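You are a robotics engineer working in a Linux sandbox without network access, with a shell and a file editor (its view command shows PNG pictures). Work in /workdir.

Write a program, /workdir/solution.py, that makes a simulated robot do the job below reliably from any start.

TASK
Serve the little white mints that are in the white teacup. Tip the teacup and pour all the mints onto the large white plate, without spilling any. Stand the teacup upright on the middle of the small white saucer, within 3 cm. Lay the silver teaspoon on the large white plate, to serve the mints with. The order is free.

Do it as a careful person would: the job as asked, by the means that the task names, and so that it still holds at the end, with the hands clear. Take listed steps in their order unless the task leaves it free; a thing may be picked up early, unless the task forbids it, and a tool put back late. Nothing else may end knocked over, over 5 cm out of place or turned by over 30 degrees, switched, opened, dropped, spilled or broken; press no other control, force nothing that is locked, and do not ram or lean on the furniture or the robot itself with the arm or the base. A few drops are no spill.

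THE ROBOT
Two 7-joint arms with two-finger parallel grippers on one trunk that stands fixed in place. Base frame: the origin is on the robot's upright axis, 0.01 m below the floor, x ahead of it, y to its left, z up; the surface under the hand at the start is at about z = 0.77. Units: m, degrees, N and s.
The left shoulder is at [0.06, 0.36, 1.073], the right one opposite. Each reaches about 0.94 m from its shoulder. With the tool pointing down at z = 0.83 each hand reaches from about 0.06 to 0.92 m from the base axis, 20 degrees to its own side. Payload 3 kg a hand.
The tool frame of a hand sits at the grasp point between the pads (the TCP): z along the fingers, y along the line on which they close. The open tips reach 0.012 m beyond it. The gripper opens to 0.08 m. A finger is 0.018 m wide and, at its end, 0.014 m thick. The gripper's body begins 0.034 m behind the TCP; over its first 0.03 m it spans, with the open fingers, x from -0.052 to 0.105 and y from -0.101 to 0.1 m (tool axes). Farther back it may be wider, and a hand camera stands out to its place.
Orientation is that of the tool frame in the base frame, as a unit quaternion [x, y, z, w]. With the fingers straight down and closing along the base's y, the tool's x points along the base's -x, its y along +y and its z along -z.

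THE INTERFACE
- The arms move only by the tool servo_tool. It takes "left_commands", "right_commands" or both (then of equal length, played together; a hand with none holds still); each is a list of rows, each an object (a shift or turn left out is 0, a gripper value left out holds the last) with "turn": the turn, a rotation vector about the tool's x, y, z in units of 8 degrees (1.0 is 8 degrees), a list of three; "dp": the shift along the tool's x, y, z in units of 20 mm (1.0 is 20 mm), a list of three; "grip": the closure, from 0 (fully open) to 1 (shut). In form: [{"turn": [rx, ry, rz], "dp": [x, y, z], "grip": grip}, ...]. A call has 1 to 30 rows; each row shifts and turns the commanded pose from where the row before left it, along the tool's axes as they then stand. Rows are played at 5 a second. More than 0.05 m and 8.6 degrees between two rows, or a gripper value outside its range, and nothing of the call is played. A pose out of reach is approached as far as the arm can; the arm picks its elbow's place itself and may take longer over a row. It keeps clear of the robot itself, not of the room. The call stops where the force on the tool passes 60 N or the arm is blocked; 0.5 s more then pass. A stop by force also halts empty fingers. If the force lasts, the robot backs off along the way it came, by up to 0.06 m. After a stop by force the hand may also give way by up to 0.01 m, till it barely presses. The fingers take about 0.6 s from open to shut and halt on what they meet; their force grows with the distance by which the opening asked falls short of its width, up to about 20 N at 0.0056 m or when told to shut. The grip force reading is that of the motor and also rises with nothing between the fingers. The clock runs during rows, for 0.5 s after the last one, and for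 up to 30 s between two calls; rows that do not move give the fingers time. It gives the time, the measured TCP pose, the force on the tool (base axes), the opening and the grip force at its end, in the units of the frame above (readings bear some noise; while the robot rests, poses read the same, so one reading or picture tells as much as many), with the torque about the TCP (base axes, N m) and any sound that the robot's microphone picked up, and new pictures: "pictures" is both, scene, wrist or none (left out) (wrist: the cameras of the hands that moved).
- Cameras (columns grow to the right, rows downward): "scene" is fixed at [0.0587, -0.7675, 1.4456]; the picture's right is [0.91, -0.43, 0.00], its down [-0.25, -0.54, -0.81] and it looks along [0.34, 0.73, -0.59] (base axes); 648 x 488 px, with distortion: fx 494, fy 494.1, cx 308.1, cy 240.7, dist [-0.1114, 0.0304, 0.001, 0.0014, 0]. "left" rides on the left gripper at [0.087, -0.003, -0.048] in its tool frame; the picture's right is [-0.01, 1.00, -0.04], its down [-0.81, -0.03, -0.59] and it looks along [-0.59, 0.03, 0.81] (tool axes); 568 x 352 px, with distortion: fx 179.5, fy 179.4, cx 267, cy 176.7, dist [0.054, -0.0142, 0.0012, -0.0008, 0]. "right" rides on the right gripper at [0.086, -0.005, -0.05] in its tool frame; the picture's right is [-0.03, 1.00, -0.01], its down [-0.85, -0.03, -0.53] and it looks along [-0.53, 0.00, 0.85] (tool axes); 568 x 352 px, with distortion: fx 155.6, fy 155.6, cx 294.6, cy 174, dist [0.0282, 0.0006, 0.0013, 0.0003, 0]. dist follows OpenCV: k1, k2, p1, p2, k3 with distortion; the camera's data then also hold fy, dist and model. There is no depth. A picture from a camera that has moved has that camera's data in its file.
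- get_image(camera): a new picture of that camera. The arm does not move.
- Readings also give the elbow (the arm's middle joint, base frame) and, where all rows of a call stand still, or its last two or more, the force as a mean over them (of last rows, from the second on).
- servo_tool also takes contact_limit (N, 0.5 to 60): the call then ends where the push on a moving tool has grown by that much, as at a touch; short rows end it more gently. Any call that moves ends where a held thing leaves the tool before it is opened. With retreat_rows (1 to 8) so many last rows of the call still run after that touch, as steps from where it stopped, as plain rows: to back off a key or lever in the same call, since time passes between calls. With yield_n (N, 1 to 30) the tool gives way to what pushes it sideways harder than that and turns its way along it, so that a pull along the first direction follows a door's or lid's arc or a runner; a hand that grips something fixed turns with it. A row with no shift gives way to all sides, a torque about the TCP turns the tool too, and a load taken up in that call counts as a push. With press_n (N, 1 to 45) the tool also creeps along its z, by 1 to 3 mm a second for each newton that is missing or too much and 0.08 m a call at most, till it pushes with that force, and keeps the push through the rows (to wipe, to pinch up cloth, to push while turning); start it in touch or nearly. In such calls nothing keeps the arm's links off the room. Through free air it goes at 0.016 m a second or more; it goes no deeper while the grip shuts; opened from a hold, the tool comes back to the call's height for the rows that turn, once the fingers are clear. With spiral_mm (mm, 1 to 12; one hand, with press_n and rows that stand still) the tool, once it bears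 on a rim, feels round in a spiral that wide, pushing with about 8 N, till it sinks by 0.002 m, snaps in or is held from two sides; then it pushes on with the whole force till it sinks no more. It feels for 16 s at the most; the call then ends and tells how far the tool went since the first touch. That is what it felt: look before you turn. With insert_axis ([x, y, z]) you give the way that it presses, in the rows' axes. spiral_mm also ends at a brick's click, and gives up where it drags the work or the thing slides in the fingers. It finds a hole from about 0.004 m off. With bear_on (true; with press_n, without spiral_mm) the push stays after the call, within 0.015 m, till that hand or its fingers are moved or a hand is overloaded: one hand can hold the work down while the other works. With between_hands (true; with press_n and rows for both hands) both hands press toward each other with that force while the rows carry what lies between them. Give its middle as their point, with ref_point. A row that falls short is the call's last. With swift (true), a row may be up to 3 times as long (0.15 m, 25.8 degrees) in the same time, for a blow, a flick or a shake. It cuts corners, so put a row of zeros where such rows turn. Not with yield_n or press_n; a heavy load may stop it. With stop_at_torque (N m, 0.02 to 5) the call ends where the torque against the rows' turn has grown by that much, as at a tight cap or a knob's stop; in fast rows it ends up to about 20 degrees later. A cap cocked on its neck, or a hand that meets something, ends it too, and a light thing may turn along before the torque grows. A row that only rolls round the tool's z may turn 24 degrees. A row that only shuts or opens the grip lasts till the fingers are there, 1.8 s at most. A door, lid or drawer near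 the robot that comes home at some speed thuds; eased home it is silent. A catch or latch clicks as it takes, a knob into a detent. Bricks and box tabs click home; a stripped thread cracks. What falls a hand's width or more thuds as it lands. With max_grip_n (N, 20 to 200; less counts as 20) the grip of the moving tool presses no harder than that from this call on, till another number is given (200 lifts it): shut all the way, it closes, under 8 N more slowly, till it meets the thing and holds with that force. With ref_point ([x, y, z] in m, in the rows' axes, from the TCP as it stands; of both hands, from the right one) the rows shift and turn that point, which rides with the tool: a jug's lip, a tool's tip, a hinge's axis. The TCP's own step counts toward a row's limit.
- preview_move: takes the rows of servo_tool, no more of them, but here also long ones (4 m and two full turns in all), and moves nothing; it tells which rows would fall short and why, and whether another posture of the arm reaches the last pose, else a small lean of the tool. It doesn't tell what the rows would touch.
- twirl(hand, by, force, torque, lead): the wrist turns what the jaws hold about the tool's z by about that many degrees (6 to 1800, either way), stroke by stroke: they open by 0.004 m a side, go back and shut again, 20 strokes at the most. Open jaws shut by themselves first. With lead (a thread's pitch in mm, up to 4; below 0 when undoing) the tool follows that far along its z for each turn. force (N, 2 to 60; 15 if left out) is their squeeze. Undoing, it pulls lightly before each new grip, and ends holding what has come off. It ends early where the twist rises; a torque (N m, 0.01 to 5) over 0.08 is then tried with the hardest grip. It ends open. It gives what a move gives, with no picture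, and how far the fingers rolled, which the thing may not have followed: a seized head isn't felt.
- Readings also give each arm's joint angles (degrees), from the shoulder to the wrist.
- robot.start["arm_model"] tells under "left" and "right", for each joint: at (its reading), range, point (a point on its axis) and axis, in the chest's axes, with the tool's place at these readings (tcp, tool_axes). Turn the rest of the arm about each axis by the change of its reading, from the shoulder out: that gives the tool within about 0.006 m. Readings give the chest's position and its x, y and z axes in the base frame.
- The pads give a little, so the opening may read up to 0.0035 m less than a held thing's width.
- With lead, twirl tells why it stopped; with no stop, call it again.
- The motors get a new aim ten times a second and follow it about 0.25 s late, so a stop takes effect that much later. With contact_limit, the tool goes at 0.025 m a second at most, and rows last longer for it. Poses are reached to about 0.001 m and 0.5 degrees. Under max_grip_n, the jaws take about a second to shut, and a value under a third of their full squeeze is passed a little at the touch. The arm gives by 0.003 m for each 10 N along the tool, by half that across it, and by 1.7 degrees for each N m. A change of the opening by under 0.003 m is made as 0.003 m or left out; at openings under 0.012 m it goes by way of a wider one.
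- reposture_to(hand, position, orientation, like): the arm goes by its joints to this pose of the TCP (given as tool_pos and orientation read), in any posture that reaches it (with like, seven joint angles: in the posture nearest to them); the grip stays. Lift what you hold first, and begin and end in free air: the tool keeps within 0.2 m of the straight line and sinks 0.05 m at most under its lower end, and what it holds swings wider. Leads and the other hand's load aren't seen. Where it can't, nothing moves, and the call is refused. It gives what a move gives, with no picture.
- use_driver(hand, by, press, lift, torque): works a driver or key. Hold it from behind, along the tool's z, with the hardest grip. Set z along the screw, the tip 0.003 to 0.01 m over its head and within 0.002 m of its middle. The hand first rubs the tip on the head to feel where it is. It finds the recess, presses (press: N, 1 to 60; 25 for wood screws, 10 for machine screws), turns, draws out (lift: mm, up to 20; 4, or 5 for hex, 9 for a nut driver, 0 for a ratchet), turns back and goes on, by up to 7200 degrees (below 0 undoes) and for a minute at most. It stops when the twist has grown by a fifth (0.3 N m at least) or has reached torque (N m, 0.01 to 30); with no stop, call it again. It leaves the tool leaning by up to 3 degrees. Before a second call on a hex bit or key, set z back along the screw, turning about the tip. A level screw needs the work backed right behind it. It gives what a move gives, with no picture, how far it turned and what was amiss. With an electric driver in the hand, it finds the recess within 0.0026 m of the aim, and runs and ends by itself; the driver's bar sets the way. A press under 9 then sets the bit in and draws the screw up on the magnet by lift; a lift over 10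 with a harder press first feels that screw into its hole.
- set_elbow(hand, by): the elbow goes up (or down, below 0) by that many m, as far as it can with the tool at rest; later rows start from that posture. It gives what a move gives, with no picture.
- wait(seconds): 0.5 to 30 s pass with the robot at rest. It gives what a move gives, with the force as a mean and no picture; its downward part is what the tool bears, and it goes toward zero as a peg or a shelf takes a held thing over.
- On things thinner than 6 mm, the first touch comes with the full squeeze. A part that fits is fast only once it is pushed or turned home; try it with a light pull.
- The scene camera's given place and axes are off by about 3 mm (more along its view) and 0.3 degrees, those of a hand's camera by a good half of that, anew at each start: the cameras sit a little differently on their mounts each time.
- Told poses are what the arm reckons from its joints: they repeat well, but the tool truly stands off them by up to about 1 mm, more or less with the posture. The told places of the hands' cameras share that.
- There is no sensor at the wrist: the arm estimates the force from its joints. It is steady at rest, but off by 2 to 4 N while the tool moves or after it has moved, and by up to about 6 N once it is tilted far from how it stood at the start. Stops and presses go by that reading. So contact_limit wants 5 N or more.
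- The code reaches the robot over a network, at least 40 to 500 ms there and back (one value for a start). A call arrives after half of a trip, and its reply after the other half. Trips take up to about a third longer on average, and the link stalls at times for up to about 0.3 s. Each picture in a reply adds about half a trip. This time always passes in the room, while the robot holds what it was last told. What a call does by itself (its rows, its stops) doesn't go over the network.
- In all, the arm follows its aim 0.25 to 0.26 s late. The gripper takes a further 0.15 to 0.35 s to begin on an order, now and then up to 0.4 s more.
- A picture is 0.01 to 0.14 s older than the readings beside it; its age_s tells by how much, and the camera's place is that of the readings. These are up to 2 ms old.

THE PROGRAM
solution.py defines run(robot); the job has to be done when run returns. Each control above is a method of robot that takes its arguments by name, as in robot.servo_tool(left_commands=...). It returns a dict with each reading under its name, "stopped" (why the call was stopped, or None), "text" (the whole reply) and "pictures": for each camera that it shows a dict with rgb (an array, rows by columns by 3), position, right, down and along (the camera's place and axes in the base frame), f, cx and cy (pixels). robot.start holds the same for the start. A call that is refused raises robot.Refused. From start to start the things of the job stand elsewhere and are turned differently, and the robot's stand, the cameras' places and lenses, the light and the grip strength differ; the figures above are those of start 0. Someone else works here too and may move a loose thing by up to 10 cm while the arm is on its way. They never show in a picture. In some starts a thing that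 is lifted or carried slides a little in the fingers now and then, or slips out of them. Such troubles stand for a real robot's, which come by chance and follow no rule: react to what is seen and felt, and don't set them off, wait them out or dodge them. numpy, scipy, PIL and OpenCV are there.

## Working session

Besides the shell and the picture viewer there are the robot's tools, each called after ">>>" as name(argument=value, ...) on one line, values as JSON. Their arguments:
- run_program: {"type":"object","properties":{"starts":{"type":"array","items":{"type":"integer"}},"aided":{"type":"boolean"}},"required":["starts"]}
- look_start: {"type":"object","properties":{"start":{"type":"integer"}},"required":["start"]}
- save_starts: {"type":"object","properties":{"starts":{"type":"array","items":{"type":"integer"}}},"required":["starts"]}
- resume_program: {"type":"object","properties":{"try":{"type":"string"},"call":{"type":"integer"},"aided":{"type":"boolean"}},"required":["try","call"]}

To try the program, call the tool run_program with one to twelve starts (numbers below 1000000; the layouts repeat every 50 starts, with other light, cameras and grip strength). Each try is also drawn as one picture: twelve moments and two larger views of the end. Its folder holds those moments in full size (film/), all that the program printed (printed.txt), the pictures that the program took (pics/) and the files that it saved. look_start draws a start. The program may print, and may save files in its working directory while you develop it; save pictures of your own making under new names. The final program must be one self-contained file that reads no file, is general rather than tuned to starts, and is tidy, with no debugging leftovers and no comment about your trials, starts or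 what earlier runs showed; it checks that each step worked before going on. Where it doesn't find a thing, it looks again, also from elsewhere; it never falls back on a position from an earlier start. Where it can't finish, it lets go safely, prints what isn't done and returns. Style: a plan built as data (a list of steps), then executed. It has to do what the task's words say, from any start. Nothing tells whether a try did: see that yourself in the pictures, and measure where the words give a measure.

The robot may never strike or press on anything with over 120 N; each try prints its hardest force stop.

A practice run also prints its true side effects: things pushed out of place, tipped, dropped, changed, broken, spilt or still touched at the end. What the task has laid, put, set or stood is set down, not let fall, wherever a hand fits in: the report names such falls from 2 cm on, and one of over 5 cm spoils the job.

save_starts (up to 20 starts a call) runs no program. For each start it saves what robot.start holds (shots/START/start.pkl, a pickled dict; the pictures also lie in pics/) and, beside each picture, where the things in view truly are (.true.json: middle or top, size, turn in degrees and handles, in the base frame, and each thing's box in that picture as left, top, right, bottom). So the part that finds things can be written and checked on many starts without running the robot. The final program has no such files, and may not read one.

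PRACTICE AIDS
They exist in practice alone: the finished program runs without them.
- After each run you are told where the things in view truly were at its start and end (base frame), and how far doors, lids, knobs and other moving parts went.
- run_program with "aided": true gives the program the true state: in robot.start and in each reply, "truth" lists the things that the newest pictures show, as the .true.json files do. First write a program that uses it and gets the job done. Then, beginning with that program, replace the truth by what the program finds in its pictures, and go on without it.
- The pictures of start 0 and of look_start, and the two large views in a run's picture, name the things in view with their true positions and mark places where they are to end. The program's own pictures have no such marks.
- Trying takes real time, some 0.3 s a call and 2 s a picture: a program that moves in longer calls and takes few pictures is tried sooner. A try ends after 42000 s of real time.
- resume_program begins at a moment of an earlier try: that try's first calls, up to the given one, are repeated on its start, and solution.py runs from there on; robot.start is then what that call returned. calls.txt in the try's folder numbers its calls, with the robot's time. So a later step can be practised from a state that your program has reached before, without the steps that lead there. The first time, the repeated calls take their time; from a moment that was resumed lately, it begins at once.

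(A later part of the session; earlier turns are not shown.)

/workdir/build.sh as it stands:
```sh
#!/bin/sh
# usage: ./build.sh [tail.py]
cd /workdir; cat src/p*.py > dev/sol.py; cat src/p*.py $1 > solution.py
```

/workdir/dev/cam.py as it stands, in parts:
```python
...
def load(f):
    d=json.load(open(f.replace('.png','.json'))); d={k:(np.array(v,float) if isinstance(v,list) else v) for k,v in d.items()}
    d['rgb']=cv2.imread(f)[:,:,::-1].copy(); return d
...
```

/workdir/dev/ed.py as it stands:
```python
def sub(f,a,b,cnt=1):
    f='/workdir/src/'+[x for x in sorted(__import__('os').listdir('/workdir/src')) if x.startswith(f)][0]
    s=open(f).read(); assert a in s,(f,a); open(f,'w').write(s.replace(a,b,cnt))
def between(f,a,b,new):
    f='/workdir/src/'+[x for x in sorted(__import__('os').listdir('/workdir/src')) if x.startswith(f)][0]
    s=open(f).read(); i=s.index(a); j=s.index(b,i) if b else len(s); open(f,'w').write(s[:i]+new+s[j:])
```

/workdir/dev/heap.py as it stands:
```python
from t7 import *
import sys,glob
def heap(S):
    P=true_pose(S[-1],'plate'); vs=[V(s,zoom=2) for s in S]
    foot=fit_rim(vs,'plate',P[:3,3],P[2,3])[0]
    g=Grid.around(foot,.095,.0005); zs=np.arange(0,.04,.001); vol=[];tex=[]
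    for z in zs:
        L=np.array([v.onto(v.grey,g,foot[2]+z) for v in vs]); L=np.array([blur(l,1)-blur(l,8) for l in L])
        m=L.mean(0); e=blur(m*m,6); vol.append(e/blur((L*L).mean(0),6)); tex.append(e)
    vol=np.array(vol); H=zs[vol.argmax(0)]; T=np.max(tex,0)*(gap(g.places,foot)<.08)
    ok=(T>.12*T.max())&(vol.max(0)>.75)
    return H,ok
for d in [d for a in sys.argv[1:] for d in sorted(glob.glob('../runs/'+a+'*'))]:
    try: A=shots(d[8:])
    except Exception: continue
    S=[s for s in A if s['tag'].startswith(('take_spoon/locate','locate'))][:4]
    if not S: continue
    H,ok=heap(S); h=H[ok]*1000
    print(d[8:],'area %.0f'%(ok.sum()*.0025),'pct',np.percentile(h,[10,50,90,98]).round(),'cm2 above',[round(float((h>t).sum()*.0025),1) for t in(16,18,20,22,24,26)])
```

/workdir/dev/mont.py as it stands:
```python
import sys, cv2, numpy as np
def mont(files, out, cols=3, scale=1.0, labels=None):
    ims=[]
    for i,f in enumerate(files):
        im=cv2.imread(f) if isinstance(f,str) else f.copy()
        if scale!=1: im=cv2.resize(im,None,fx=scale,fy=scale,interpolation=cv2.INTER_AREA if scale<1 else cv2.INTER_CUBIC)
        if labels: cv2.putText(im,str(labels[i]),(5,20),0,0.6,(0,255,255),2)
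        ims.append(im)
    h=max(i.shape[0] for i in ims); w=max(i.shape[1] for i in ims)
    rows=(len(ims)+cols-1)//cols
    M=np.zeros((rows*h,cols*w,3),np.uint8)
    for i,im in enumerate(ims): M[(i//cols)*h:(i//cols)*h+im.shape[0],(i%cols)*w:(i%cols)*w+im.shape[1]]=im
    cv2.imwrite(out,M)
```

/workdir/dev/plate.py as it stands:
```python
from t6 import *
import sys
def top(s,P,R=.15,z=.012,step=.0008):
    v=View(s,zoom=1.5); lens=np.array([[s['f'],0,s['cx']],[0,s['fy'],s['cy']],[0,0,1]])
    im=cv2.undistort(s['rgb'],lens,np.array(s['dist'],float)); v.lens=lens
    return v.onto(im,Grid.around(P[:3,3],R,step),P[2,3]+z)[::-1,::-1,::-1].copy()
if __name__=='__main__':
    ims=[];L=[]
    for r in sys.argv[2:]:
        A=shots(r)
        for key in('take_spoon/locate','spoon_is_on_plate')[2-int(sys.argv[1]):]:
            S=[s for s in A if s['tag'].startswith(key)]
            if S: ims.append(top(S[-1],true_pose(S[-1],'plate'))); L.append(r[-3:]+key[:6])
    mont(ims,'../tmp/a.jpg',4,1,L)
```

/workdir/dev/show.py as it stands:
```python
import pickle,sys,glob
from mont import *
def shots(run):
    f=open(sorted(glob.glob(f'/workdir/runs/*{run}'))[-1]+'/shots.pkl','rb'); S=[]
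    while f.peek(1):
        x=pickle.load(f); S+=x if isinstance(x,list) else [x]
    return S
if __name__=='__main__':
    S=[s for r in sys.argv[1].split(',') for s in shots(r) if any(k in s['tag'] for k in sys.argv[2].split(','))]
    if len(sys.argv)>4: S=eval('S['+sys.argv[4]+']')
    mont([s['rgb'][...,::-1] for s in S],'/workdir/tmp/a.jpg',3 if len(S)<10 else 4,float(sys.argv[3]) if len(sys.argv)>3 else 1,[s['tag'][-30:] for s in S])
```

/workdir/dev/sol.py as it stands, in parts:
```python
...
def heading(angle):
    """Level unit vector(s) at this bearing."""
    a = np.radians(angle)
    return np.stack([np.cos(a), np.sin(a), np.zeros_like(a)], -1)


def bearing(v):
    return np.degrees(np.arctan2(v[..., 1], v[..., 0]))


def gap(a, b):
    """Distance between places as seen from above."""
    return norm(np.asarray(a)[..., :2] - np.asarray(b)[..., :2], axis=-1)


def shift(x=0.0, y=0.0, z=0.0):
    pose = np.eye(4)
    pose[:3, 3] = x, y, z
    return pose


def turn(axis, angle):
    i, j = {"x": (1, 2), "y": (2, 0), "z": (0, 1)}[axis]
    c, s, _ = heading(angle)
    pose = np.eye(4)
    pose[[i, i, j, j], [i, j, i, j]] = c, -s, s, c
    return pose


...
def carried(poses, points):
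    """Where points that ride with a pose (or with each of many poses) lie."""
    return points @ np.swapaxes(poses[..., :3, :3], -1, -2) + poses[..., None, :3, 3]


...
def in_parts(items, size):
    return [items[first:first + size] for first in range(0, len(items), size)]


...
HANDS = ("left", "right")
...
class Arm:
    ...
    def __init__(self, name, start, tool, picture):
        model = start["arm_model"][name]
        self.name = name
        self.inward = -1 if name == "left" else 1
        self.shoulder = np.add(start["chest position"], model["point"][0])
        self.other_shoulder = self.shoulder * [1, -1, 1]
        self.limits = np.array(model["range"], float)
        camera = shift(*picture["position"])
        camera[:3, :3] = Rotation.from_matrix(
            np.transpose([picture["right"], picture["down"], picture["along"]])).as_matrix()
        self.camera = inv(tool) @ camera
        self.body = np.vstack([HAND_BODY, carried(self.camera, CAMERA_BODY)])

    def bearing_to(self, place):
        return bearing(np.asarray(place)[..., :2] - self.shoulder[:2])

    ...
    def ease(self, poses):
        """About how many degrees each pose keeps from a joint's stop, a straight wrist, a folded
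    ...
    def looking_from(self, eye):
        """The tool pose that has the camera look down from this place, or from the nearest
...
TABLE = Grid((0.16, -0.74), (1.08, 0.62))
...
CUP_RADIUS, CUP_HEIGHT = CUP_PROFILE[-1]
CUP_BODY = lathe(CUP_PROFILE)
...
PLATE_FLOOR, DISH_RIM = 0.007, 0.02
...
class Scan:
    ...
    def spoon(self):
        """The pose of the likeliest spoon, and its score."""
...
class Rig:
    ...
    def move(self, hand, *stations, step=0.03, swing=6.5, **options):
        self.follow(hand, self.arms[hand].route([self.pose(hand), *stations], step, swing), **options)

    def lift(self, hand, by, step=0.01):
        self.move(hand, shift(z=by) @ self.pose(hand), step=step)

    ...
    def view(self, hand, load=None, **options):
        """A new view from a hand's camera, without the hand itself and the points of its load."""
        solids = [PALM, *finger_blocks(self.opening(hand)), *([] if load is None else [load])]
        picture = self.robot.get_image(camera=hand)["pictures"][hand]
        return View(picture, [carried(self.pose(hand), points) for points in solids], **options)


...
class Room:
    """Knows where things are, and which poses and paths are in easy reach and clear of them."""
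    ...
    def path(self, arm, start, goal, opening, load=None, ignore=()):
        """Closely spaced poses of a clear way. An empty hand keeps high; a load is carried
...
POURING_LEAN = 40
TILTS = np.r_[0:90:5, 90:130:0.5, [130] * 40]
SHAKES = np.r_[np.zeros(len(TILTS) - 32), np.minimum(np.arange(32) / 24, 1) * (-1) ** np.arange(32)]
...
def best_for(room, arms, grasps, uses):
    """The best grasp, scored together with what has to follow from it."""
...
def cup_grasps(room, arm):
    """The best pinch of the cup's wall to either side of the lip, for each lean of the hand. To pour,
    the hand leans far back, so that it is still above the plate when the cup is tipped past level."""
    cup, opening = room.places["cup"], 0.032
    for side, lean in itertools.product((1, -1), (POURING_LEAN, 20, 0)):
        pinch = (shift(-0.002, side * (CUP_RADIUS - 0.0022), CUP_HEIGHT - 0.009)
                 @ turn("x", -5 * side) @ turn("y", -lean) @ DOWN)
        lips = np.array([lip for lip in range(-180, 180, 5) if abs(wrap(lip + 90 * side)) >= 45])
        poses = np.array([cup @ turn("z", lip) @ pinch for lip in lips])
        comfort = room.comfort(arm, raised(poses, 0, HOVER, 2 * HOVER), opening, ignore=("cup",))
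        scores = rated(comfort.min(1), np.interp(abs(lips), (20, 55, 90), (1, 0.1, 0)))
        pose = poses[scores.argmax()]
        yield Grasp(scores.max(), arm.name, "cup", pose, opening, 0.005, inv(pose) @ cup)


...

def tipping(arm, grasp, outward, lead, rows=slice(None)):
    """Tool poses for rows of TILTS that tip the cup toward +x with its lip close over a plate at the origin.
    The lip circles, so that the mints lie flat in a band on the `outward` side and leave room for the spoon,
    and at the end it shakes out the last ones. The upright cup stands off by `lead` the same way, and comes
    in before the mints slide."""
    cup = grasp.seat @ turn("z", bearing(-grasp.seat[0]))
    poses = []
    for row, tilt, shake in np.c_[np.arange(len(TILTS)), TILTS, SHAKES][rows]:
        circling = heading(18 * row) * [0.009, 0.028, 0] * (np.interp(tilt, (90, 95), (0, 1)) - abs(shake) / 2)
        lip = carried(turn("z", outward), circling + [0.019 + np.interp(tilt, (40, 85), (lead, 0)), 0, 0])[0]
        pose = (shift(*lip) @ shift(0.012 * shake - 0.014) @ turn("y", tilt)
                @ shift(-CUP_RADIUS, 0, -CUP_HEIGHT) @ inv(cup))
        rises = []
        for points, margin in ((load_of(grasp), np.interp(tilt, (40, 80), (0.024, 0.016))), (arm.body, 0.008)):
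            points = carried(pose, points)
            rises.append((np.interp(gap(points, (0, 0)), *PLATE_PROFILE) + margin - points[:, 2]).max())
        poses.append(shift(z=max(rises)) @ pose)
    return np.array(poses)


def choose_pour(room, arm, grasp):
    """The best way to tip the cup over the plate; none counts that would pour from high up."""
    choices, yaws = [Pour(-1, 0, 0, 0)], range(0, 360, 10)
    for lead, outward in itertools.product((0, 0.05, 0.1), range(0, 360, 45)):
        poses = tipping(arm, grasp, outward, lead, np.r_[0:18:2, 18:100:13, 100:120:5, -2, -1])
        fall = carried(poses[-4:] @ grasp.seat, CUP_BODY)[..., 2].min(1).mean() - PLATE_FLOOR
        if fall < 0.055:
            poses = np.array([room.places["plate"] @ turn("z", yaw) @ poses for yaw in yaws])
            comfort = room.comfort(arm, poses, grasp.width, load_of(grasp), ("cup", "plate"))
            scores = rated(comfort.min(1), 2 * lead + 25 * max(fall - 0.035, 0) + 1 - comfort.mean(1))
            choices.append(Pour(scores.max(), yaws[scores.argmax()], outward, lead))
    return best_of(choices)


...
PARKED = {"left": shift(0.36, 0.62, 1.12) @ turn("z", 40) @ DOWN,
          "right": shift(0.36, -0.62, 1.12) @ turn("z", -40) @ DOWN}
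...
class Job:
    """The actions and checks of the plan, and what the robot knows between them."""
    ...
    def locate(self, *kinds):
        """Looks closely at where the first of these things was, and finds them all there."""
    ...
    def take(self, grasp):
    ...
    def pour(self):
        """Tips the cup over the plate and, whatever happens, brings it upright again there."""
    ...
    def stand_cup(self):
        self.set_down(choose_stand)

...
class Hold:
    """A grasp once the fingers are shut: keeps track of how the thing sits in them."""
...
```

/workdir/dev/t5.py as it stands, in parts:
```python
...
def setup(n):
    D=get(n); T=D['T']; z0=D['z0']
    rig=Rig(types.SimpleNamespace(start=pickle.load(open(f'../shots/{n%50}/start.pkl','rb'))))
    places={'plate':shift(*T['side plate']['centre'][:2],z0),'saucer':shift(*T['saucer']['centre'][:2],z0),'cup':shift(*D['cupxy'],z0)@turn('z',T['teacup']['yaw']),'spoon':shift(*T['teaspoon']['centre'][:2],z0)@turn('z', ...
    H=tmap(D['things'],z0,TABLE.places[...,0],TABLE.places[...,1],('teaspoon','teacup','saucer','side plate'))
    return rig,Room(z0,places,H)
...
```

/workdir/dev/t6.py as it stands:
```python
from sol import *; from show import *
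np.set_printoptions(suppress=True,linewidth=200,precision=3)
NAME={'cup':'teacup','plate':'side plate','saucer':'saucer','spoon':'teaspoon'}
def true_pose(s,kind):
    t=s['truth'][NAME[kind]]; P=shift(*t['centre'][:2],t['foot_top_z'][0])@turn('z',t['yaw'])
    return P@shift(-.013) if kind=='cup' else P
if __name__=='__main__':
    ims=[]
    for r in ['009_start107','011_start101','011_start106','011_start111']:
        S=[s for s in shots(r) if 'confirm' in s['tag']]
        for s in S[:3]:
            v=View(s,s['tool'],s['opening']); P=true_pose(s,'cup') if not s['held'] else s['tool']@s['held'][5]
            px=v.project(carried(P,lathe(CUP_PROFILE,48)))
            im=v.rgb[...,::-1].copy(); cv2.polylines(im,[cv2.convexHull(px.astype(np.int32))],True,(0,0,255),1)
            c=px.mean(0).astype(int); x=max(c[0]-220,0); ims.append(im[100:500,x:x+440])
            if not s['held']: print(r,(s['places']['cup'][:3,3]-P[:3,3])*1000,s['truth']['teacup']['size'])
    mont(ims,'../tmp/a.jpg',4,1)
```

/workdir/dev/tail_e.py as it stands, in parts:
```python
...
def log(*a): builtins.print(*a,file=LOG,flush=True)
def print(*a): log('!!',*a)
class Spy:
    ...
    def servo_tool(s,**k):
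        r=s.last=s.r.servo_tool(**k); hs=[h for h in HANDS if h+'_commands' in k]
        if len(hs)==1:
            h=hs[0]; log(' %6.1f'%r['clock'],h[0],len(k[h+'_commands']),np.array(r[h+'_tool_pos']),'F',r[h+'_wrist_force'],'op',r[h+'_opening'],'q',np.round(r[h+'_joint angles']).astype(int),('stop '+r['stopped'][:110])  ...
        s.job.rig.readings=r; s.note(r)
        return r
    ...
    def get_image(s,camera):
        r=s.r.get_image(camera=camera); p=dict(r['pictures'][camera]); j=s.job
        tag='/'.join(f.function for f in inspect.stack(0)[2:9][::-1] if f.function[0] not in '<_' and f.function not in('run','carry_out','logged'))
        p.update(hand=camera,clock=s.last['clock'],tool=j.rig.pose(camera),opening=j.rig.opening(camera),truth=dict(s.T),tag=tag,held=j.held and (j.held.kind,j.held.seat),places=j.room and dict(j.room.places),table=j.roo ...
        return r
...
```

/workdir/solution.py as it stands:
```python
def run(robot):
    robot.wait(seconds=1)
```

>>> resume_program(try="020_start162", call=77)

```text
start 162: the program ran to its end; ended at 157 s after 1 calls; force stops 0; side effects: teacup tipped; spilled 1 ml, and the words allow no drop; teacup is still touched; picture: runs/021_start162/film.png
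truly, at the start (base frame, m): teacup middle [0.619, -0.096, 0.792], turned 22.0 degrees; side plate middle [0.376, -0.326, 0.771], turned -177.0 degrees; saucer top [0.351, 0.02, 0.767], turned -135.0 degrees; teaspoon middle [0.796, 0.266, 0.768], turned -92.0 degrees; tumbler middle [0.623, 0.269, 0.807], turned 111.0 degrees; tea timer middle [0.73, 0.033, 0.82], turned 80.0 degrees; mug middle [0.696, 0.362, 0.809], turned 168.0 degrees; sugar bowl lid middle [0.886, 0.197, 0.837], turned 54.0 degrees; poetry book middle [0.603, -0.446, 0.793], turned 69.0 degrees; sugar bowl middle [0.886, 0.197, 0.794], turned 54.0 degrees; travel book middle [0.603, -0.446, 0.773], turned 82.0 degrees; lid middle [0.987, 0.137, 0.868], turned 59.0 degrees; mug middle [0.655, 0.499, 0.809], turned 99.0 degrees; teapot lid middle [0.931, 0.402, 0.89], turned 154.0 degrees; tea tin middle [0.987, 0.137, 0.818], turned 59.0 degrees; milk jug middle [0.769, 0.523, 0.811], turned 145.0 degrees
truly, at the end (base frame, m): teacup middle [0.402, -0.359, 0.842], turned 128.0 degrees; side plate middle [0.376, -0.326, 0.771], turned -177.0 degrees; saucer top [0.351, 0.02, 0.767], turned -135.0 degrees; teaspoon middle [0.796, 0.266, 0.768], turned -92.0 degrees; poetry book middle [0.603, -0.446, 0.793], turned 69.0 degrees; travel book middle [0.603, -0.446, 0.773], turned 82.0 degrees; saucer middle [0.351, 0.02, 0.771], turned -135.0 degrees; napkin middle [0.598, -0.697, 0.763], its own corners [[0.7, -0.798, 0.762], [0.7, -0.791, 0.763], [0.693, -0.793, 0.764], [0.689, -0.796, 0.765]], 26% lying open; water jug middle [0.655, 0.687, 0.866], turned 138.0 degrees
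truly, parts that move: kettle lid turns from 0 (shut) to 82 (open) degrees: -0 at the start, -0 to -0 on the way, -0 at the end
```

>>> resume_program(try="020_start162", call=83)

```text
start 162: the program ran to its end; ended at 170 s after 1 calls; force stops 0; side effects: teacup tipped; spilled 2 ml, and the words allow no drop; teacup is still touched; something was spilt; picture: runs/022_start162/film.png
truly, at the start (base frame, m): teacup middle [0.619, -0.096, 0.792], turned 22.0 degrees; side plate middle [0.376, -0.326, 0.771], turned -177.0 degrees; saucer top [0.351, 0.02, 0.767], turned -135.0 degrees; teaspoon middle [0.796, 0.266, 0.768], turned -92.0 degrees; tumbler middle [0.623, 0.269, 0.807], turned 111.0 degrees; tea timer middle [0.73, 0.033, 0.82], turned 80.0 degrees; mug middle [0.696, 0.362, 0.809], turned 168.0 degrees; sugar bowl lid middle [0.886, 0.197, 0.837], turned 54.0 degrees; poetry book middle [0.603, -0.446, 0.793], turned 69.0 degrees; sugar bowl middle [0.886, 0.197, 0.794], turned 54.0 degrees; travel book middle [0.603, -0.446, 0.773], turned 82.0 degrees; lid middle [0.987, 0.137, 0.868], turned 59.0 degrees; mug middle [0.655, 0.499, 0.809], turned 99.0 degrees; teapot lid middle [0.931, 0.402, 0.89], turned 154.0 degrees; tea tin middle [0.987, 0.137, 0.818], turned 59.0 degrees; milk jug middle [0.769, 0.523, 0.811], turned 145.0 degrees
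truly, at the end (base frame, m): teacup middle [0.404, -0.326, 0.865], turned 109.0 degrees; side plate middle [0.376, -0.326, 0.771], turned -177.0 degrees; saucer top [0.351, 0.02, 0.767], turned -135.0 degrees; teaspoon middle [0.796, 0.266, 0.768], turned -92.0 degrees; poetry book middle [0.603, -0.446, 0.793], turned 69.0 degrees; travel book middle [0.603, -0.446, 0.773], turned 82.0 degrees; saucer middle [0.351, 0.02, 0.771], turned -135.0 degrees; water jug middle [0.655, 0.687, 0.866], turned 138.0 degrees; napkin middle [0.598, -0.697, 0.763], its own corners [[0.7, -0.798, 0.762], [0.7, -0.791, 0.763], [0.693, -0.793, 0.764], [0.689, -0.796, 0.765]], 26% lying open
```

```bash
cd /workdir/dev
python - <<'E'
from ed import *
sub('p7','TILTS = np.r_[0:90:5, 90:130:0.5, [130] * 40]','TILTS = np.r_[0:90:5, 90:130:0.4, [130] * 36]')
between('p7','def tipping','        rises = []','''def tipping(arm, grasp, outward, lead, rows=slice(None)):
    """Tool poses for rows of TILTS that tip the cup toward +x with its lip close over a plate at the origin.
    The lip keeps to the near half, so that the mints have the whole plate to run out on and leave room for
    the spoon. It sweeps to and fro, so that they lie flat, and at the end it shakes out the last ones.
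    The upright cup stands off by `lead` toward `outward`, and comes in before the mints slide."""
    cup = grasp.seat @ turn("z", bearing(-grasp.seat[0]))
    poses = []
    for row, tilt, shake in np.c_[np.arange(len(TILTS)), TILTS, SHAKES][rows]:
        sweep = np.interp(tilt, (90, 93), (0, 1)) - abs(shake) / 2
        ahead, aside = sweep * np.sin(np.radians([11 * row, 30 * row]))
        stand_off = lead * heading(outward)
        y = stand_off[1] / 10 + (0.038 - abs(stand_off[1]) / 15) * aside
        lip = np.array([-0.042 + 8 * y**2 + 0.011 * (ahead + shake), y, 0])
        pose = (shift(*lip + stand_off * np.interp(tilt, (40, 80), (1, 0))) @ turn("y", tilt)
                @ shift(-CUP_RADIUS, 0, -CUP_HEIGHT) @ inv(cup))
''')
sub('p7','(0.024, 0.016)','(0.024, 0.014)')
sub('p7','''    for lead, outward in itertools.product((0, 0.05, 0.1), range(0, 360, 45)):
        poses = tipping(arm, grasp, outward, lead, np.r_[0:18:2, 18:100:13, 100:120:5, -2, -1])''','''    for lead, outward in [(0, 0), *itertools.product((0.04, 0.08, 0.12), range(0, 360, 45))]:
        poses = tipping(arm, grasp, outward, lead, np.r_[0:20:2, 27:len(TILTS):6])''')
E
cd .. && ./build.sh dev/tail_e.py && cd dev && cat > t19.py <<'E'
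from t5 import *
for n in ([int(a) for a in sys.argv[1:]] or range(20)):
    rig,room=setup(n); t0=time.time(); A=rig.arms; out=[n,room.places['plate'][:2,3]]
    G=[g for a in A.values() for g in cup_grasps(room,a)]; g=best_for(room,A,G,(choose_stand,choose_pour)); arm=A[g.hand]; out+=[g.hand[0],'%.2f'%g.score]
    if g.score>0:
        p=choose_pour(room,arm,g); P=room.places['plate']@turn('z',p.yaw)@tipping(arm,g,p.outward,p.lead)
        f=(carried(P@g.seat,CUP_BODY)[...,2].min(1)-room.table-.007)*1000
        out+=[p[1:],'fall',[round(f[abs(TILTS-t)<2.4].mean()) for t in(100,110,120,130)],'ease',round(arm.ease(P).min())]
    print(*out,round(time.time()-t0),flush=True)
E
(python t19.py 0 1 2 3 4 5 6 7 8 9 > ../tmp/o1 & python t19.py 10 11 12 13 14 15 16 17 18 19 > ../tmp/o2; wait; cat ../tmp/o1 ../tmp/o2); cat t5.py
```

```text
0 [ 0.35 -0.34] r 0.31 (70, 270, 0.12) fall [14, 15, 21, 36] ease 5 5
1 [ 0.35 -0.34] r 0.36 (70, 270, 0.12) fall [14, 15, 22, 36] ease 6 5
2 [ 0.37 -0.45] r 0.30 (70, 225, 0.08) fall [14, 15, 21, 35] ease 8 5
3 [ 0.4  -0.38] r 0.84 (60, 270, 0.08) fall [14, 15, 21, 35] ease 13 3
4 [ 0.38 -0.26] r 0.83 (90, 270, 0.08) fall [14, 15, 21, 35] ease 12 6
5 [ 0.46 -0.21] r 0.69 (90, 0, 0) fall [27, 24, 23, 34] ease 15 7
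6 [ 0.49 -0.18] l 0.19 (190, 315, 0.08) fall [38, 35, 34, 35] ease 11 3
7 [ 0.45 -0.26] r 1.00 (90, 0, 0) fall [14, 15, 20, 34] ease 13 6
8 [ 0.4  -0.36] r 0.44 (70, 270, 0.08) fall [27, 24, 26, 35] ease 12 6
9 [ 0.38 -0.45] r 0.58 (70, 270, 0.04) fall [14, 15, 20, 35] ease 9 5
10 [ 0.32 -0.43] r 0.18 (50, 270, 0.12) fall [14, 15, 22, 36] ease 3 5
11 [ 0.46 -0.52] r 0.67 (120, 315, 0.08) fall [14, 15, 21, 35] ease 10 5
12 [ 0.38 -0.33] r 0.69 (70, 315, 0.12) fall [14, 15, 21, 35] ease 11 5
13 [ 0.43 -0.34] r 0.75 (100, 0, 0) fall [14, 15, 20, 34] ease 12 5
14 [ 0.47 -0.41] r 0.65 (110, 0, 0) fall [27, 24, 23, 34] ease 13 6
15 [ 0.4  -0.41] r 0.24 (80, 270, 0.04) fall [14, 15, 21, 35] ease 11 5
16 [ 0.32 -0.26] l 0.23 (160, 0, 0.04) fall [27, 24, 23, 34] ease 5 5
17 [ 0.4  -0.42] r 0.73 (80, 270, 0.08) fall [14, 15, 21, 35] ease 11 5
18 [ 0.41 -0.23] r 0.95 (120, 0, 0) fall [14, 15, 20, 34] ease 11 5
19 [ 0.41 -0.08] r 0.97 (140, 0, 0) fall [14, 15, 20, 34] ease 23 6
from sol import *; from data import *; from truthmap import *
import sys,time,types
np.set_printoptions(suppress=True,linewidth=200,legacy='1.25',precision=2)
def setup(n):
    D=get(n); T=D['T']; z0=D['z0']
    rig=Rig(types.SimpleNamespace(start=pickle.load(open(f'../shots/{n%50}/start.pkl','rb'))))
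    places={'plate':shift(*T['side plate']['centre'][:2],z0),'saucer':shift(*T['saucer']['centre'][:2],z0),'cup':shift(*D['cupxy'],z0)@turn('z',T['teacup']['yaw']),'spoon':shift(*T['teaspoon']['centre'][:2],z0)@turn('z',T['teaspoon']['yaw'])}
    H=tmap(D['things'],z0,TABLE.places[...,0],TABLE.places[...,1],('teaspoon','teacup','saucer','side plate'))
    return rig,Room(z0,places,H)
if __name__=='__main__':
  for n in ([int(a) for a in sys.argv[1:]] or range(20)):
    rig,room=setup(n); t0=time.time(); arm=rig.arms['right']
    G=list(cup_grasps(room,arm,True)); g=best_of(G); p=choose_pour(room,arm,g); s=choose_stand(room,arm,g); t1=time.time()
    out=[n,np.array([a.score for a in G]),'pour %.2f stand %.2f'%(p.score,s.score)]
    for a,b in((shift(z=.04)@g.pose,p.pose[0]),(shift(z=.02)@p.pose[0],shift(z=HOVER)@s.pose)):
        try:
            st=room.path(arm,a,b,load=load_of(g),ignore=('cup',)); out.append('rise %.2f det %.2f c%.2f'%(st[2][2,3]-a[2,3],gap(st[2][:3,3],(a+b)[:3,3]/2),room.comfort(arm,arm.route([a,*st]),load=load_of(g),ignore=('cup',)).min()))
        except Trouble as e: out.append('NOWAY')
    t2=time.time()
    room.places['cup']=s.pose@g.seat
    mints=lathe([(.01,0),(.02,0),(.03,0)])+[.02,0,0]
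    for h in HANDS:
        arm=rig.arms[h]; G=[g for g in spoon_grasps(room,arm) if g.score>0]
        out+=[h[0],' '.join('%.1f/%.1f'%(g.score,max(-.1,choose_lay(room,arm,g,mints).score)) for g in sorted(G,key=lambda g:-g.score)[:3])]
    print(*out,'t',round(t1-t0),round(t2-t1),round(time.time()-t2),flush=True)
```

```bash
cd /workdir/dev && python - <<'E'
from ed import *
sub('p7','np.interp(abs(lips), (20, 55, 90), (1, 0.1, 0))','np.interp(abs(lips), (20, 45, 65, 90), (1.2, 0.6, 0.1, 0))')
sub('p7','''        fall = carried(poses[-4:] @ grasp.seat, CUP_BODY)[..., 2].min(1).mean() - PLATE_FLOOR
        if fall < 0.055:''','''        fall = carried(poses[10:] @ grasp.seat, CUP_BODY)[..., 2].min(1).mean() - PLATE_FLOOR
        if fall < 0.04:''')
sub('p7','25 * max(fall - 0.035, 0)','40 * max(fall - 0.024, 0)')
E
cat > tail_f0.py <<'E'

import os
def survey(self):
    sp=self.rig.robot
    T=sp.T; z=T['side plate']['foot_top_z'][0]
    N={'plate':'side plate','saucer':'saucer','cup':'teacup','spoon':'teaspoon'}
    for h in HANDS:
        if any(n not in T for n in N.values()):
            self.rig.move(h,shift(z=.02)@PARKED[h]); sp.servo_tool(**{h+'_commands':[{}]},pictures='both')
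    P={k:shift(*T[n]['centre'][:2],z)@turn('z',T[n]['yaw']*(k in('cup','spoon')))@shift(-.013*(k=='cup')) for k,n in N.items()}
    H=np.zeros(TABLE.shape)
    for n,t in T.items():
        if n not in N.values() and 'size' in t and t['foot_top_z'][1]-z>.012:
            q=(TABLE.places-t['centre'][:2])@turn('z',t['yaw'])[:2,:2]
            m=(abs(q)<np.array(t['size'][:2])/2).all(-1) if 'book' in n or 'tray' in n else norm(q,axis=-1)<max(t['size'][:2])/2
            H=np.maximum(H,m*(t['foot_top_z'][1]-z))
    self.room=Room(z,P,H)
def pour_only(self):
    grasps=[g for a in self.arms.values() for g in cup_grasps(self.room,a)]
    self.take(best_for(self.room,self.arms,grasps,(choose_stand,choose_pour)))
    G['VAR']=VARIANTS[int.from_bytes(os.urandom(2))%len(VARIANTS)]; G['PHASE']=os.urandom(1)[0]; builtins.print(VAR,PHASE)
    self.pour(); self.stand_cup(); self.locate('plate'); self.locate('cup')
Job.still_there=lambda *a:True
Hold.look_for_slip=lambda self:time.sleep(.8)
def run(robot):
    try: job=Job(Spy(robot)); survey(job); pour_only(job)
    except Exception: log(traceback.format_exc()); builtins.print(traceback.format_exc()[-200:])
E
cat > mkf.py <<'E'
import sys,os
os.system('cd /workdir; ./build.sh dev/tail_e.py')
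s=open('/workdir/solution.py').read()
for a,b in (('(0.024, 0.014)','(0.024, VAR["h"])'),('[11 * row, 30 * row]','[11*(row+PHASE), 30*(row+PHASE)]'),('-0.042 + 8','VAR["x"] + 8')):
    assert a in s,a; s=s.replace(a,b)
open('/workdir/solution.py','w').write(s+'\nVAR=dict(h=.014,x=-.042);PHASE=0;VARIANTS=[{**VAR,**v} for v in %s]\n'%sys.argv[1]+open('/workdir/dev/tail_f0.py').read())
E
sed -i "s/('take_spoon\/locate','locate')/('take_spoon\/locate','pour_only\/locate')/" heap.py
python mkf.py '[dict(h=.014),dict(h=.028)]' && cd /tmp && python -c "import sys;sys.path.insert(0,'/workdir');import solution" && echo ok
```

```text
ok
```

>>> run_program(starts=[162,162,162,162,162,166], aided=true)

```text
start 162: the program ran to its end; ended at 10 s after 4 calls; force stops 0; side effects: none; picture: runs/023_start162/film.png
truly, at the start (base frame, m): teacup middle [0.619, -0.096, 0.792], turned 22.0 degrees; side plate middle [0.376, -0.326, 0.771], turned -177.0 degrees; saucer top [0.351, 0.02, 0.767], turned -135.0 degrees; teaspoon middle [0.796, 0.266, 0.768], turned -92.0 degrees; tumbler middle [0.623, 0.269, 0.807], turned 111.0 degrees; tea timer middle [0.73, 0.033, 0.82], turned 80.0 degrees; mug middle [0.696, 0.362, 0.809], turned 168.0 degrees; sugar bowl lid middle [0.886, 0.197, 0.837], turned 54.0 degrees; poetry book middle [0.603, -0.446, 0.793], turned 69.0 degrees; sugar bowl middle [0.886, 0.197, 0.794], turned 54.0 degrees; travel book middle [0.603, -0.446, 0.773], turned 82.0 degrees; lid middle [0.987, 0.137, 0.868], turned 59.0 degrees; mug middle [0.655, 0.499, 0.809], turned 99.0 degrees; teapot lid middle [0.931, 0.402, 0.89], turned 154.0 degrees; tea tin middle [0.987, 0.137, 0.818], turned 59.0 degrees; milk jug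 middle [0.769, 0.523, 0.811], turned 145.0 degrees
truly, at the end (base frame, m): teacup middle [0.619, -0.096, 0.792], turned 22.0 degrees; side plate middle [0.376, -0.326, 0.771], turned -177.0 degrees; saucer top [0.351, 0.02, 0.767], turned -135.0 degrees; teaspoon middle [0.796, 0.266, 0.768], turned -92.0 degrees; water jug middle [0.655, 0.687, 0.866], turned 138.0 degrees
ution.py", line 1430, in survey
    P={k:shift(*T[n]['centre'][:2],z)@turn('z',T[n]['yaw']*(k in('cup','spoon')))@shift(-.013*(k=='cup')) for k,n in N.items()}
                ~^^^
KeyError: 'saucer'

start 166: the program ran to its end; ended at 212 s after 78 calls; force stops 0; side effects: none; picture: runs/023_start166/film.png
truly, at the start (base frame, m): teacup middle [0.386, 0.025, 0.793], turned 129.0 degrees; side plate middle [0.315, -0.259, 0.772], turned 100.0 degrees; saucer top [0.36, 0.24, 0.768], turned 161.0 degrees; teaspoon middle [0.784, 0.366, 0.769], turned 76.0 degrees; poetry book middle [0.652, -0.298, 0.794], turned 28.0 degrees; travel book middle [0.652, -0.298, 0.774], turned 41.0 degrees; tumbler middle [0.58, 0.312, 0.808], turned 139.0 degrees; tea timer middle [0.76, 0.202, 0.824], turned 40.0 degrees; saucer middle [0.36, 0.24, 0.772], turned 161.0 degrees; wooden tray middle [0.91, -0.071, 0.791], turned 84.0 degrees; mug middle [0.672, 0.471, 0.81], turned 159.0 degrees; sugar bowl lid middle [0.863, 0.267, 0.838], turned 54.0 degrees; lid middle [0.911, -0.467, 0.85], turned 54.0 degrees
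truly, at the end (base frame, m): teacup middle [0.37, 0.251, 0.799], turned 40.0 degrees; side plate middle [0.315, -0.259, 0.772], turned 100.0 degrees; saucer top [0.36, 0.24, 0.768], turned 161.0 degrees; teaspoon middle [0.784, 0.366, 0.769], turned 76.0 degrees; tumbler middle [0.58, 0.312, 0.808], turned 139.0 degrees; saucer middle [0.36, 0.24, 0.772], turned 161.0 degrees; tea timer middle [0.76, 0.202, 0.824], turned 40.0 degrees; mug middle [0.672, 0.471, 0.81], turned 159.0 degrees; sugar bowl lid middle [0.863, 0.267, 0.838], turned 54.0 degrees; napkin middle [0.58, -0.601, 0.764], its own corners [[0.678, -0.705, 0.763], [0.679, -0.699, 0.764], [0.671, -0.701, 0.765], [0.668, -0.703, 0.766]], 26% lying open; mug middle [0.695, 0.598, 0.81], turned 98.0 degrees; sugar bowl middle [0.863, 0.267, 0.795], turned 54.0 degrees
{'h': 0.028, 'x': -0.042} 105
```

```bash
cd /workdir/dev && awk '$1+0>128 && $1+0<138' ../runs/020_start162/log.txt | cut -c1-40 | tr '\n' ';'; sed -n '61,66p' ../runs/020_start162/calls.txt | tr '\n' ';'
cat > tail_f0.py <<'E'

import os,types
def run(robot):
  try:
    spy=Spy(robot); st=dict(robot.start); st['pictures']={h:robot.get_image(camera=h)['pictures'][h] for h in HANDS}; st.setdefault('arm_model',MODEL); spy.start=st
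    job=Job(spy); rig=job.rig; arm=rig.arms[HAND]; other=[h for h in HANDS if h!=HAND][0]
    job.room=Room(PLACES['plate'][2][3],{k:np.array(v) for k,v in PLACES.items()},(gap(TABLE.places,(1,0))<.02)*.05)
    g=types.SimpleNamespace(seat=np.array(SEAT),kind='cup')
    G['VAR']=VARIANTS[int.from_bytes(os.urandom(2))%len(VARIANTS)]; G['PHASE']=os.urandom(1)[0]; builtins.print(VAR,PHASE)
    P=job.room.places['plate']@turn('z',WAY[0])@tipping(arm,g,*WAY[1:])
    rig.move(HAND,*P[TILTS<=70])
    for part in in_parts(P[TILTS>70],14): time.sleep(1); rig.move(HAND,*part)
    rig.move(HAND,*shift(z=.012)@P[TILTS<=90][::-1]); rig.lift(HAND,.15,.03); rig.move(HAND,shift(.1,-.2*arm.inward,0)@PARKED[HAND])
    def locate():
        c=job.room.places['plate'][:3,3]; a=rig.arms[other]
        for around in (135,-135,-45,45):
            p=a.looking_from(c+[0,0,.27]+.065*heading(a.bearing_to(c)+around)); rig.move(other,p,p); rig.view(other)
    def pour_only(): locate()
    pour_only()
  except Exception: log(traceback.format_exc()); builtins.print(traceback.format_exc()[-300:])
E
cat > mkf.py <<'E'
import sys,os,pickle
from show import *
os.system('cd /workdir; ./build.sh dev/tail_e.py')
s=open('/workdir/solution.py').read()
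for a,b in (('(0.024, 0.014)','(0.024, VAR["h"])'),('[11 * row, 30 * row]','[11*(row+PHASE), 30*(row+PHASE)]'),('-0.042 + 8','VAR["x"] + 8')):
    assert a in s,a; s=s.replace(a,b)
p=[p for p in shots(sys.argv[1]) if p['tag'].startswith('pour/')][0]
M=pickle.load(open('../shots/0/start.pkl','rb'))['arm_model']
s+='\nVAR=dict(h=.014,x=-.042);PHASE=0;VARIANTS=[{**VAR,**v} for v in %s]\nWAY=%s\nHAND=%r\nSEAT=%r\nPLACES=%r\nMODEL=%r\n'%(sys.argv[3],sys.argv[2],p['hand'],p['held'][1].tolist(),{k:v.tolist() for k,v in p['places'].items()},M)
open('/workdir/solution.py','w').write(s+open('/workdir/dev/tail_f0.py').read())
E
python mkf.py 020_start162 '(70,315,.12)' '[dict(h=.014)]'
```

```text
  128.9 r 4 [ 0.527 -0.24   0.862] F [0.;  130.5 r 4 [ 0.516 -0.276  0.863] F [-0;  132.1 r 4 [ 0.504 -0.312  0.862] F [0.;  133.2 r 2 [ 0.502 -0.32   0.856] F [-0;  134.8 r 4 [ 0.501 -0.322  0.858] F [1.;  136.6 r 4 [ 0.503 -0.319  0.856] F [0.;  137.5 r 1 [ 0.502 -0.317  0.854] F [-0;61 128.9 s servo_tool;62 130.5 s servo_tool;63 132.1 s servo_tool;64 133.2 s servo_tool;65 134.8 s servo_tool;66 136.6 s servo_tool;
```

>>> resume_program(try="020_start162", call=64, aided=true)

```text
start 162: the program ran to its end; ended at 214 s after 25 calls; force stops 0; side effects: teacup tipped; teacup is still touched; picture: runs/024_start162/film.png
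truly, at the start (base frame, m): teacup middle [0.619, -0.096, 0.792], turned 22.0 degrees; side plate middle [0.376, -0.326, 0.771], turned -177.0 degrees; saucer top [0.351, 0.02, 0.767], turned -135.0 degrees; teaspoon middle [0.796, 0.266, 0.768], turned -92.0 degrees; tumbler middle [0.623, 0.269, 0.807], turned 111.0 degrees; tea timer middle [0.73, 0.033, 0.82], turned 80.0 degrees; mug middle [0.696, 0.362, 0.809], turned 168.0 degrees; sugar bowl lid middle [0.886, 0.197, 0.837], turned 54.0 degrees; poetry book middle [0.603, -0.446, 0.793], turned 69.0 degrees; sugar bowl middle [0.886, 0.197, 0.794], turned 54.0 degrees; travel book middle [0.603, -0.446, 0.773], turned 82.0 degrees; lid middle [0.987, 0.137, 0.868], turned 59.0 degrees; mug middle [0.655, 0.499, 0.809], turned 99.0 degrees; teapot lid middle [0.931, 0.402, 0.89], turned 154.0 degrees; tea tin middle [0.987, 0.137, 0.818], turned 59.0 degrees; milk jug middle [0.769, 0.523, 0.811], turned 145.0 degrees
truly, at the end (base frame, m): teacup middle [0.466, -0.773, 1.105], turned 110.0 degrees; side plate middle [0.376, -0.326, 0.771], turned -177.0 degrees; saucer top [0.351, 0.02, 0.767], turned -135.0 degrees; teaspoon middle [0.796, 0.266, 0.768], turned -92.0 degrees; poetry book middle [0.603, -0.446, 0.793], turned 69.0 degrees; travel book middle [0.603, -0.446, 0.773], turned 82.0 degrees; saucer middle [0.351, 0.02, 0.771], turned -135.0 degrees; napkin middle [0.598, -0.697, 0.763], its own corners [[0.7, -0.798, 0.762], [0.7, -0.791, 0.763], [0.693, -0.793, 0.764], [0.689, -0.796, 0.765]], 26% lying open
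truly, parts that move: kettle lid turns from 0 (shut) to 82 (open) degrees: -0 at the start, -0 to -0 on the way, -0 at the end
{'h': 0.014, 'x': -0.042} 121
```

```bash
cd /workdir/dev; tail -c 300 ../solution.py | head -3
```

```text
        for around in (135,-135,-45,45):
            p=a.looking_from(c+[0,0,.27]+.065*heading(a.bearing_to(c)+around)); rig.move(other,p,p); rig.view(other)
```

>>> resume_program(try="020_start162", call=64, aided=true)

```text
start 162: the program ran to its end; ended at 214 s after 25 calls; force stops 0; side effects: teacup tipped; teacup is still touched; picture: runs/025_start162/film.png
truly, at the start (base frame, m): teacup middle [0.619, -0.096, 0.792], turned 22.0 degrees; side plate middle [0.376, -0.326, 0.771], turned -177.0 degrees; saucer top [0.351, 0.02, 0.767], turned -135.0 degrees; teaspoon middle [0.796, 0.266, 0.768], turned -92.0 degrees; tumbler middle [0.623, 0.269, 0.807], turned 111.0 degrees; tea timer middle [0.73, 0.033, 0.82], turned 80.0 degrees; mug middle [0.696, 0.362, 0.809], turned 168.0 degrees; sugar bowl lid middle [0.886, 0.197, 0.837], turned 54.0 degrees; poetry book middle [0.603, -0.446, 0.793], turned 69.0 degrees; sugar bowl middle [0.886, 0.197, 0.794], turned 54.0 degrees; travel book middle [0.603, -0.446, 0.773], turned 82.0 degrees; lid middle [0.987, 0.137, 0.868], turned 59.0 degrees; mug middle [0.655, 0.499, 0.809], turned 99.0 degrees; teapot lid middle [0.931, 0.402, 0.89], turned 154.0 degrees; tea tin middle [0.987, 0.137, 0.818], turned 59.0 degrees; milk jug middle [0.769, 0.523, 0.811], turned 145.0 degrees
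truly, at the end (base frame, m): teacup middle [0.466, -0.774, 1.105], turned 115.0 degrees; side plate middle [0.376, -0.326, 0.771], turned -177.0 degrees; saucer top [0.351, 0.02, 0.767], turned -135.0 degrees; teaspoon middle [0.796, 0.266, 0.768], turned -92.0 degrees; poetry book middle [0.603, -0.446, 0.793], turned 69.0 degrees; travel book middle [0.603, -0.446, 0.773], turned 82.0 degrees; saucer middle [0.351, 0.02, 0.771], turned -135.0 degrees; napkin middle [0.598, -0.697, 0.763], its own corners [[0.7, -0.798, 0.762], [0.7, -0.791, 0.763], [0.693, -0.793, 0.764], [0.689, -0.796, 0.765]], 26% lying open
{'h': 0.014, 'x': -0.042} 100
```

>>> resume_program(try="020_start162", call=64, aided=true)

```text
start 162: the program ran to its end; ended at 214 s after 25 calls; force stops 0; side effects: teacup tipped; teacup is still touched; picture: runs/026_start162/film.png
truly, at the start (base frame, m): teacup middle [0.619, -0.096, 0.792], turned 22.0 degrees; side plate middle [0.376, -0.326, 0.771], turned -177.0 degrees; saucer top [0.351, 0.02, 0.767], turned -135.0 degrees; teaspoon middle [0.796, 0.266, 0.768], turned -92.0 degrees; tumbler middle [0.623, 0.269, 0.807], turned 111.0 degrees; tea timer middle [0.73, 0.033, 0.82], turned 80.0 degrees; mug middle [0.696, 0.362, 0.809], turned 168.0 degrees; sugar bowl lid middle [0.886, 0.197, 0.837], turned 54.0 degrees; poetry book middle [0.603, -0.446, 0.793], turned 69.0 degrees; sugar bowl middle [0.886, 0.197, 0.794], turned 54.0 degrees; travel book middle [0.603, -0.446, 0.773], turned 82.0 degrees; lid middle [0.987, 0.137, 0.868], turned 59.0 degrees; mug middle [0.655, 0.499, 0.809], turned 99.0 degrees; teapot lid middle [0.931, 0.402, 0.89], turned 154.0 degrees; tea tin middle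 [0.987, 0.137, 0.818], turned 59.0 degrees; milk jug middle [0.769, 0.523, 0.811], turned 145.0 degrees
truly, at the end (base frame, m): teacup middle [0.467, -0.773, 1.107], turned 116.0 degrees; side plate middle [0.376, -0.326, 0.771], turned -177.0 degrees; saucer top [0.351, 0.02, 0.767], turned -135.0 degrees; teaspoon middle [0.796, 0.266, 0.768], turned -92.0 degrees; poetry book middle [0.603, -0.446, 0.793], turned 69.0 degrees; travel book middle [0.603, -0.446, 0.773], turned 82.0 degrees; saucer middle [0.351, 0.02, 0.771], turned -135.0 degrees; napkin middle [0.598, -0.697, 0.763], its own corners [[0.7, -0.798, 0.762], [0.7, -0.791, 0.763], [0.693, -0.793, 0.764], [0.689, -0.796, 0.765]], 26% lying open
{'h': 0.014, 'x': -0.042} 220
```

```bash
cd /workdir/dev && python mkf.py 020_start162 '(70,315,.12)' '[dict(h=.028)]'
```

```text
(no output)
```

>>> resume_program(try="020_start162", call=64, aided=true)

```text
start 162: the program ran to its end; ended at 214 s after 25 calls; force stops 0; side effects: teacup tipped; teacup is still touched; picture: runs/027_start162/film.png
truly, at the start (base frame, m): teacup middle [0.619, -0.096, 0.792], turned 22.0 degrees; side plate middle [0.376, -0.326, 0.771], turned -177.0 degrees; saucer top [0.351, 0.02, 0.767], turned -135.0 degrees; teaspoon middle [0.796, 0.266, 0.768], turned -92.0 degrees; tumbler middle [0.623, 0.269, 0.807], turned 111.0 degrees; tea timer middle [0.73, 0.033, 0.82], turned 80.0 degrees; mug middle [0.696, 0.362, 0.809], turned 168.0 degrees; sugar bowl lid middle [0.886, 0.197, 0.837], turned 54.0 degrees; poetry book middle [0.603, -0.446, 0.793], turned 69.0 degrees; sugar bowl middle [0.886, 0.197, 0.794], turned 54.0 degrees; travel book middle [0.603, -0.446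, 0.773], turned 82.0 degrees; lid middle [0.987, 0.137, 0.868], turned 59.0 degrees; mug middle [0.655, 0.499, 0.809], turned 99.0 degrees; teapot lid middle [0.931, 0.402, 0.89], turned 154.0 degrees; tea tin middle [0.987, 0.137, 0.818], turned 59.0 degrees; milk jug middle [0.769, 0.523, 0.811], turned 145.0 degrees
truly, at the end (base frame, m): teacup middle [0.467, -0.774, 1.105], turned 116.0 degrees; side plate middle [0.376, -0.326, 0.771], turned -177.0 degrees; saucer top [0.351, 0.02, 0.767], turned -135.0 degrees; teaspoon middle [0.796, 0.266, 0.768], turned -92.0 degrees; poetry book middle [0.603, -0.446, 0.793], turned 69.0 degrees; travel book middle [0.603, -0.446, 0.773], turned 82.0 degrees; saucer middle [0.351, 0.02, 0.771], turned -135.0 degrees; napkin middle [0.598, -0.697, 0.763], its own corners [[0.7, -0.798, 0.762], [0.7, -0.791, 0.763], [0.693, -0.793, 0.764], [0.689, -0.796, 0.765]], 26% lying open
{'h': 0.028, 'x': -0.042} 65
```

>>> resume_program(try="020_start162", call=64, aided=true)

```text
start 162: the program ran to its end; ended at 214 s after 25 calls; force stops 0; side effects: teacup tipped; teacup is still touched; picture: runs/028_start162/film.png
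truly, at the start (base frame, m): teacup middle [0.619, -0.096, 0.792], turned 22.0 degrees; side plate middle [0.376, -0.326, 0.771], turned -177.0 degrees; saucer top [0.351, 0.02, 0.767], turned -135.0 degrees; teaspoon middle [0.796, 0.266, 0.768], turned -92.0 degrees; tumbler middle [0.623, 0.269, 0.807], turned 111.0 degrees; tea timer middle [0.73, 0.033, 0.82], turned 80.0 degrees; mug middle [0.696, 0.362, 0.809], turned 168.0 degrees; sugar bowl lid middle [0.886, 0.197, 0.837], turned 54.0 degrees; poetry book middle [0.603, -0.446, 0.793], turned 69.0 degrees; sugar bowl middle [0.886, 0.197, 0.794], turned 54.0 degrees; travel book middle [0.603, -0.446, 0.773], turned 82.0 degrees; lid middle [0.987, 0.137, 0.868], turned 59.0 degrees; mug middle [0.655, 0.499, 0.809], turned 99.0 degrees; teapot lid middle [0.931, 0.402, 0.89], turned 154.0 degrees; tea tin middle [0.987, 0.137, 0.818], turned 59.0 degrees; milk jug middle [0.769, 0.523, 0.811], turned 145.0 degrees
truly, at the end (base frame, m): teacup middle [0.465, -0.772, 1.105], turned 110.0 degrees; side plate middle [0.376, -0.326, 0.771], turned -177.0 degrees; saucer top [0.351, 0.02, 0.767], turned -135.0 degrees; teaspoon middle [0.796, 0.266, 0.768], turned -92.0 degrees; poetry book middle [0.603, -0.446, 0.793], turned 69.0 degrees; travel book middle [0.603, -0.446, 0.773], turned 82.0 degrees; saucer middle [0.351, 0.02, 0.771], turned -135.0 degrees; napkin middle [0.598, -0.697, 0.763], its own corners [[0.7, -0.798, 0.762], [0.7, -0.791, 0.763], [0.693, -0.793, 0.764], [0.689, -0.796, 0.765]], 26% lying open
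{'h': 0.028, 'x': -0.042} 183
```

```bash
cd /workdir/dev && python heap.py 023_start166 024 025 026 027 028; cat > t13.py <<'E'
from plate import *
ims=[];L=[]
for r in sys.argv[1:]:
    S=[s for s in shots(r) if s['tag'].startswith(('pour_only/locate','take_spoon/locate'))][:4]
    ims.append(top(S[1],true_pose(S[-1],'plate'),.13)); L.append(r)
mont(ims,'../tmp/a.jpg',3 if len(ims)<7 else 4,1,L)
E
python t13.py 023_start166 024_start162 025_start162 026_start162 027_start162 028_start162
```

```text
023_start166 area 20 pct [ 9. 12. 17. 18.] cm2 above [3.3, 1.8, 0.1, 0.1, 0.1, 0.1]Traceback (most recent call last):
  File "/workdir/dev/heap.py", line 19, in <module>
    print(d[8:],'area %.0f'%(ok.sum()*.0025),'pct',np.percentile(h,[10,50,90,98]).round(),'cm2 above',[round(float((h>t).sum()*.0025),1) for t in(16,18,20,22,24,26)])
                                                   ~~~~~~~~~~~~~^^^^^^^^^^^^^^^^^
    return _quantile_unchecked(
        a, q, axis, out, overwrite_input, method, keepdims, weights)
    return _ureduce(a,
                    func=_quantile_ureduce_func,
    ...<5 lines>...
                    overwrite_input=overwrite_input,
                    method=method)
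    r = func(a, **kwargs)
    result = _quantile(arr,
                       quantiles=q,
    ...<2 lines>...
                       out=out,
                       weights=wgt)
    slices_having_nans = np.isnan(arr[-1, ...])
                                  ~~~^^^^^^^^^
IndexError: index -1 is out of bounds for axis 0 with size 0
```

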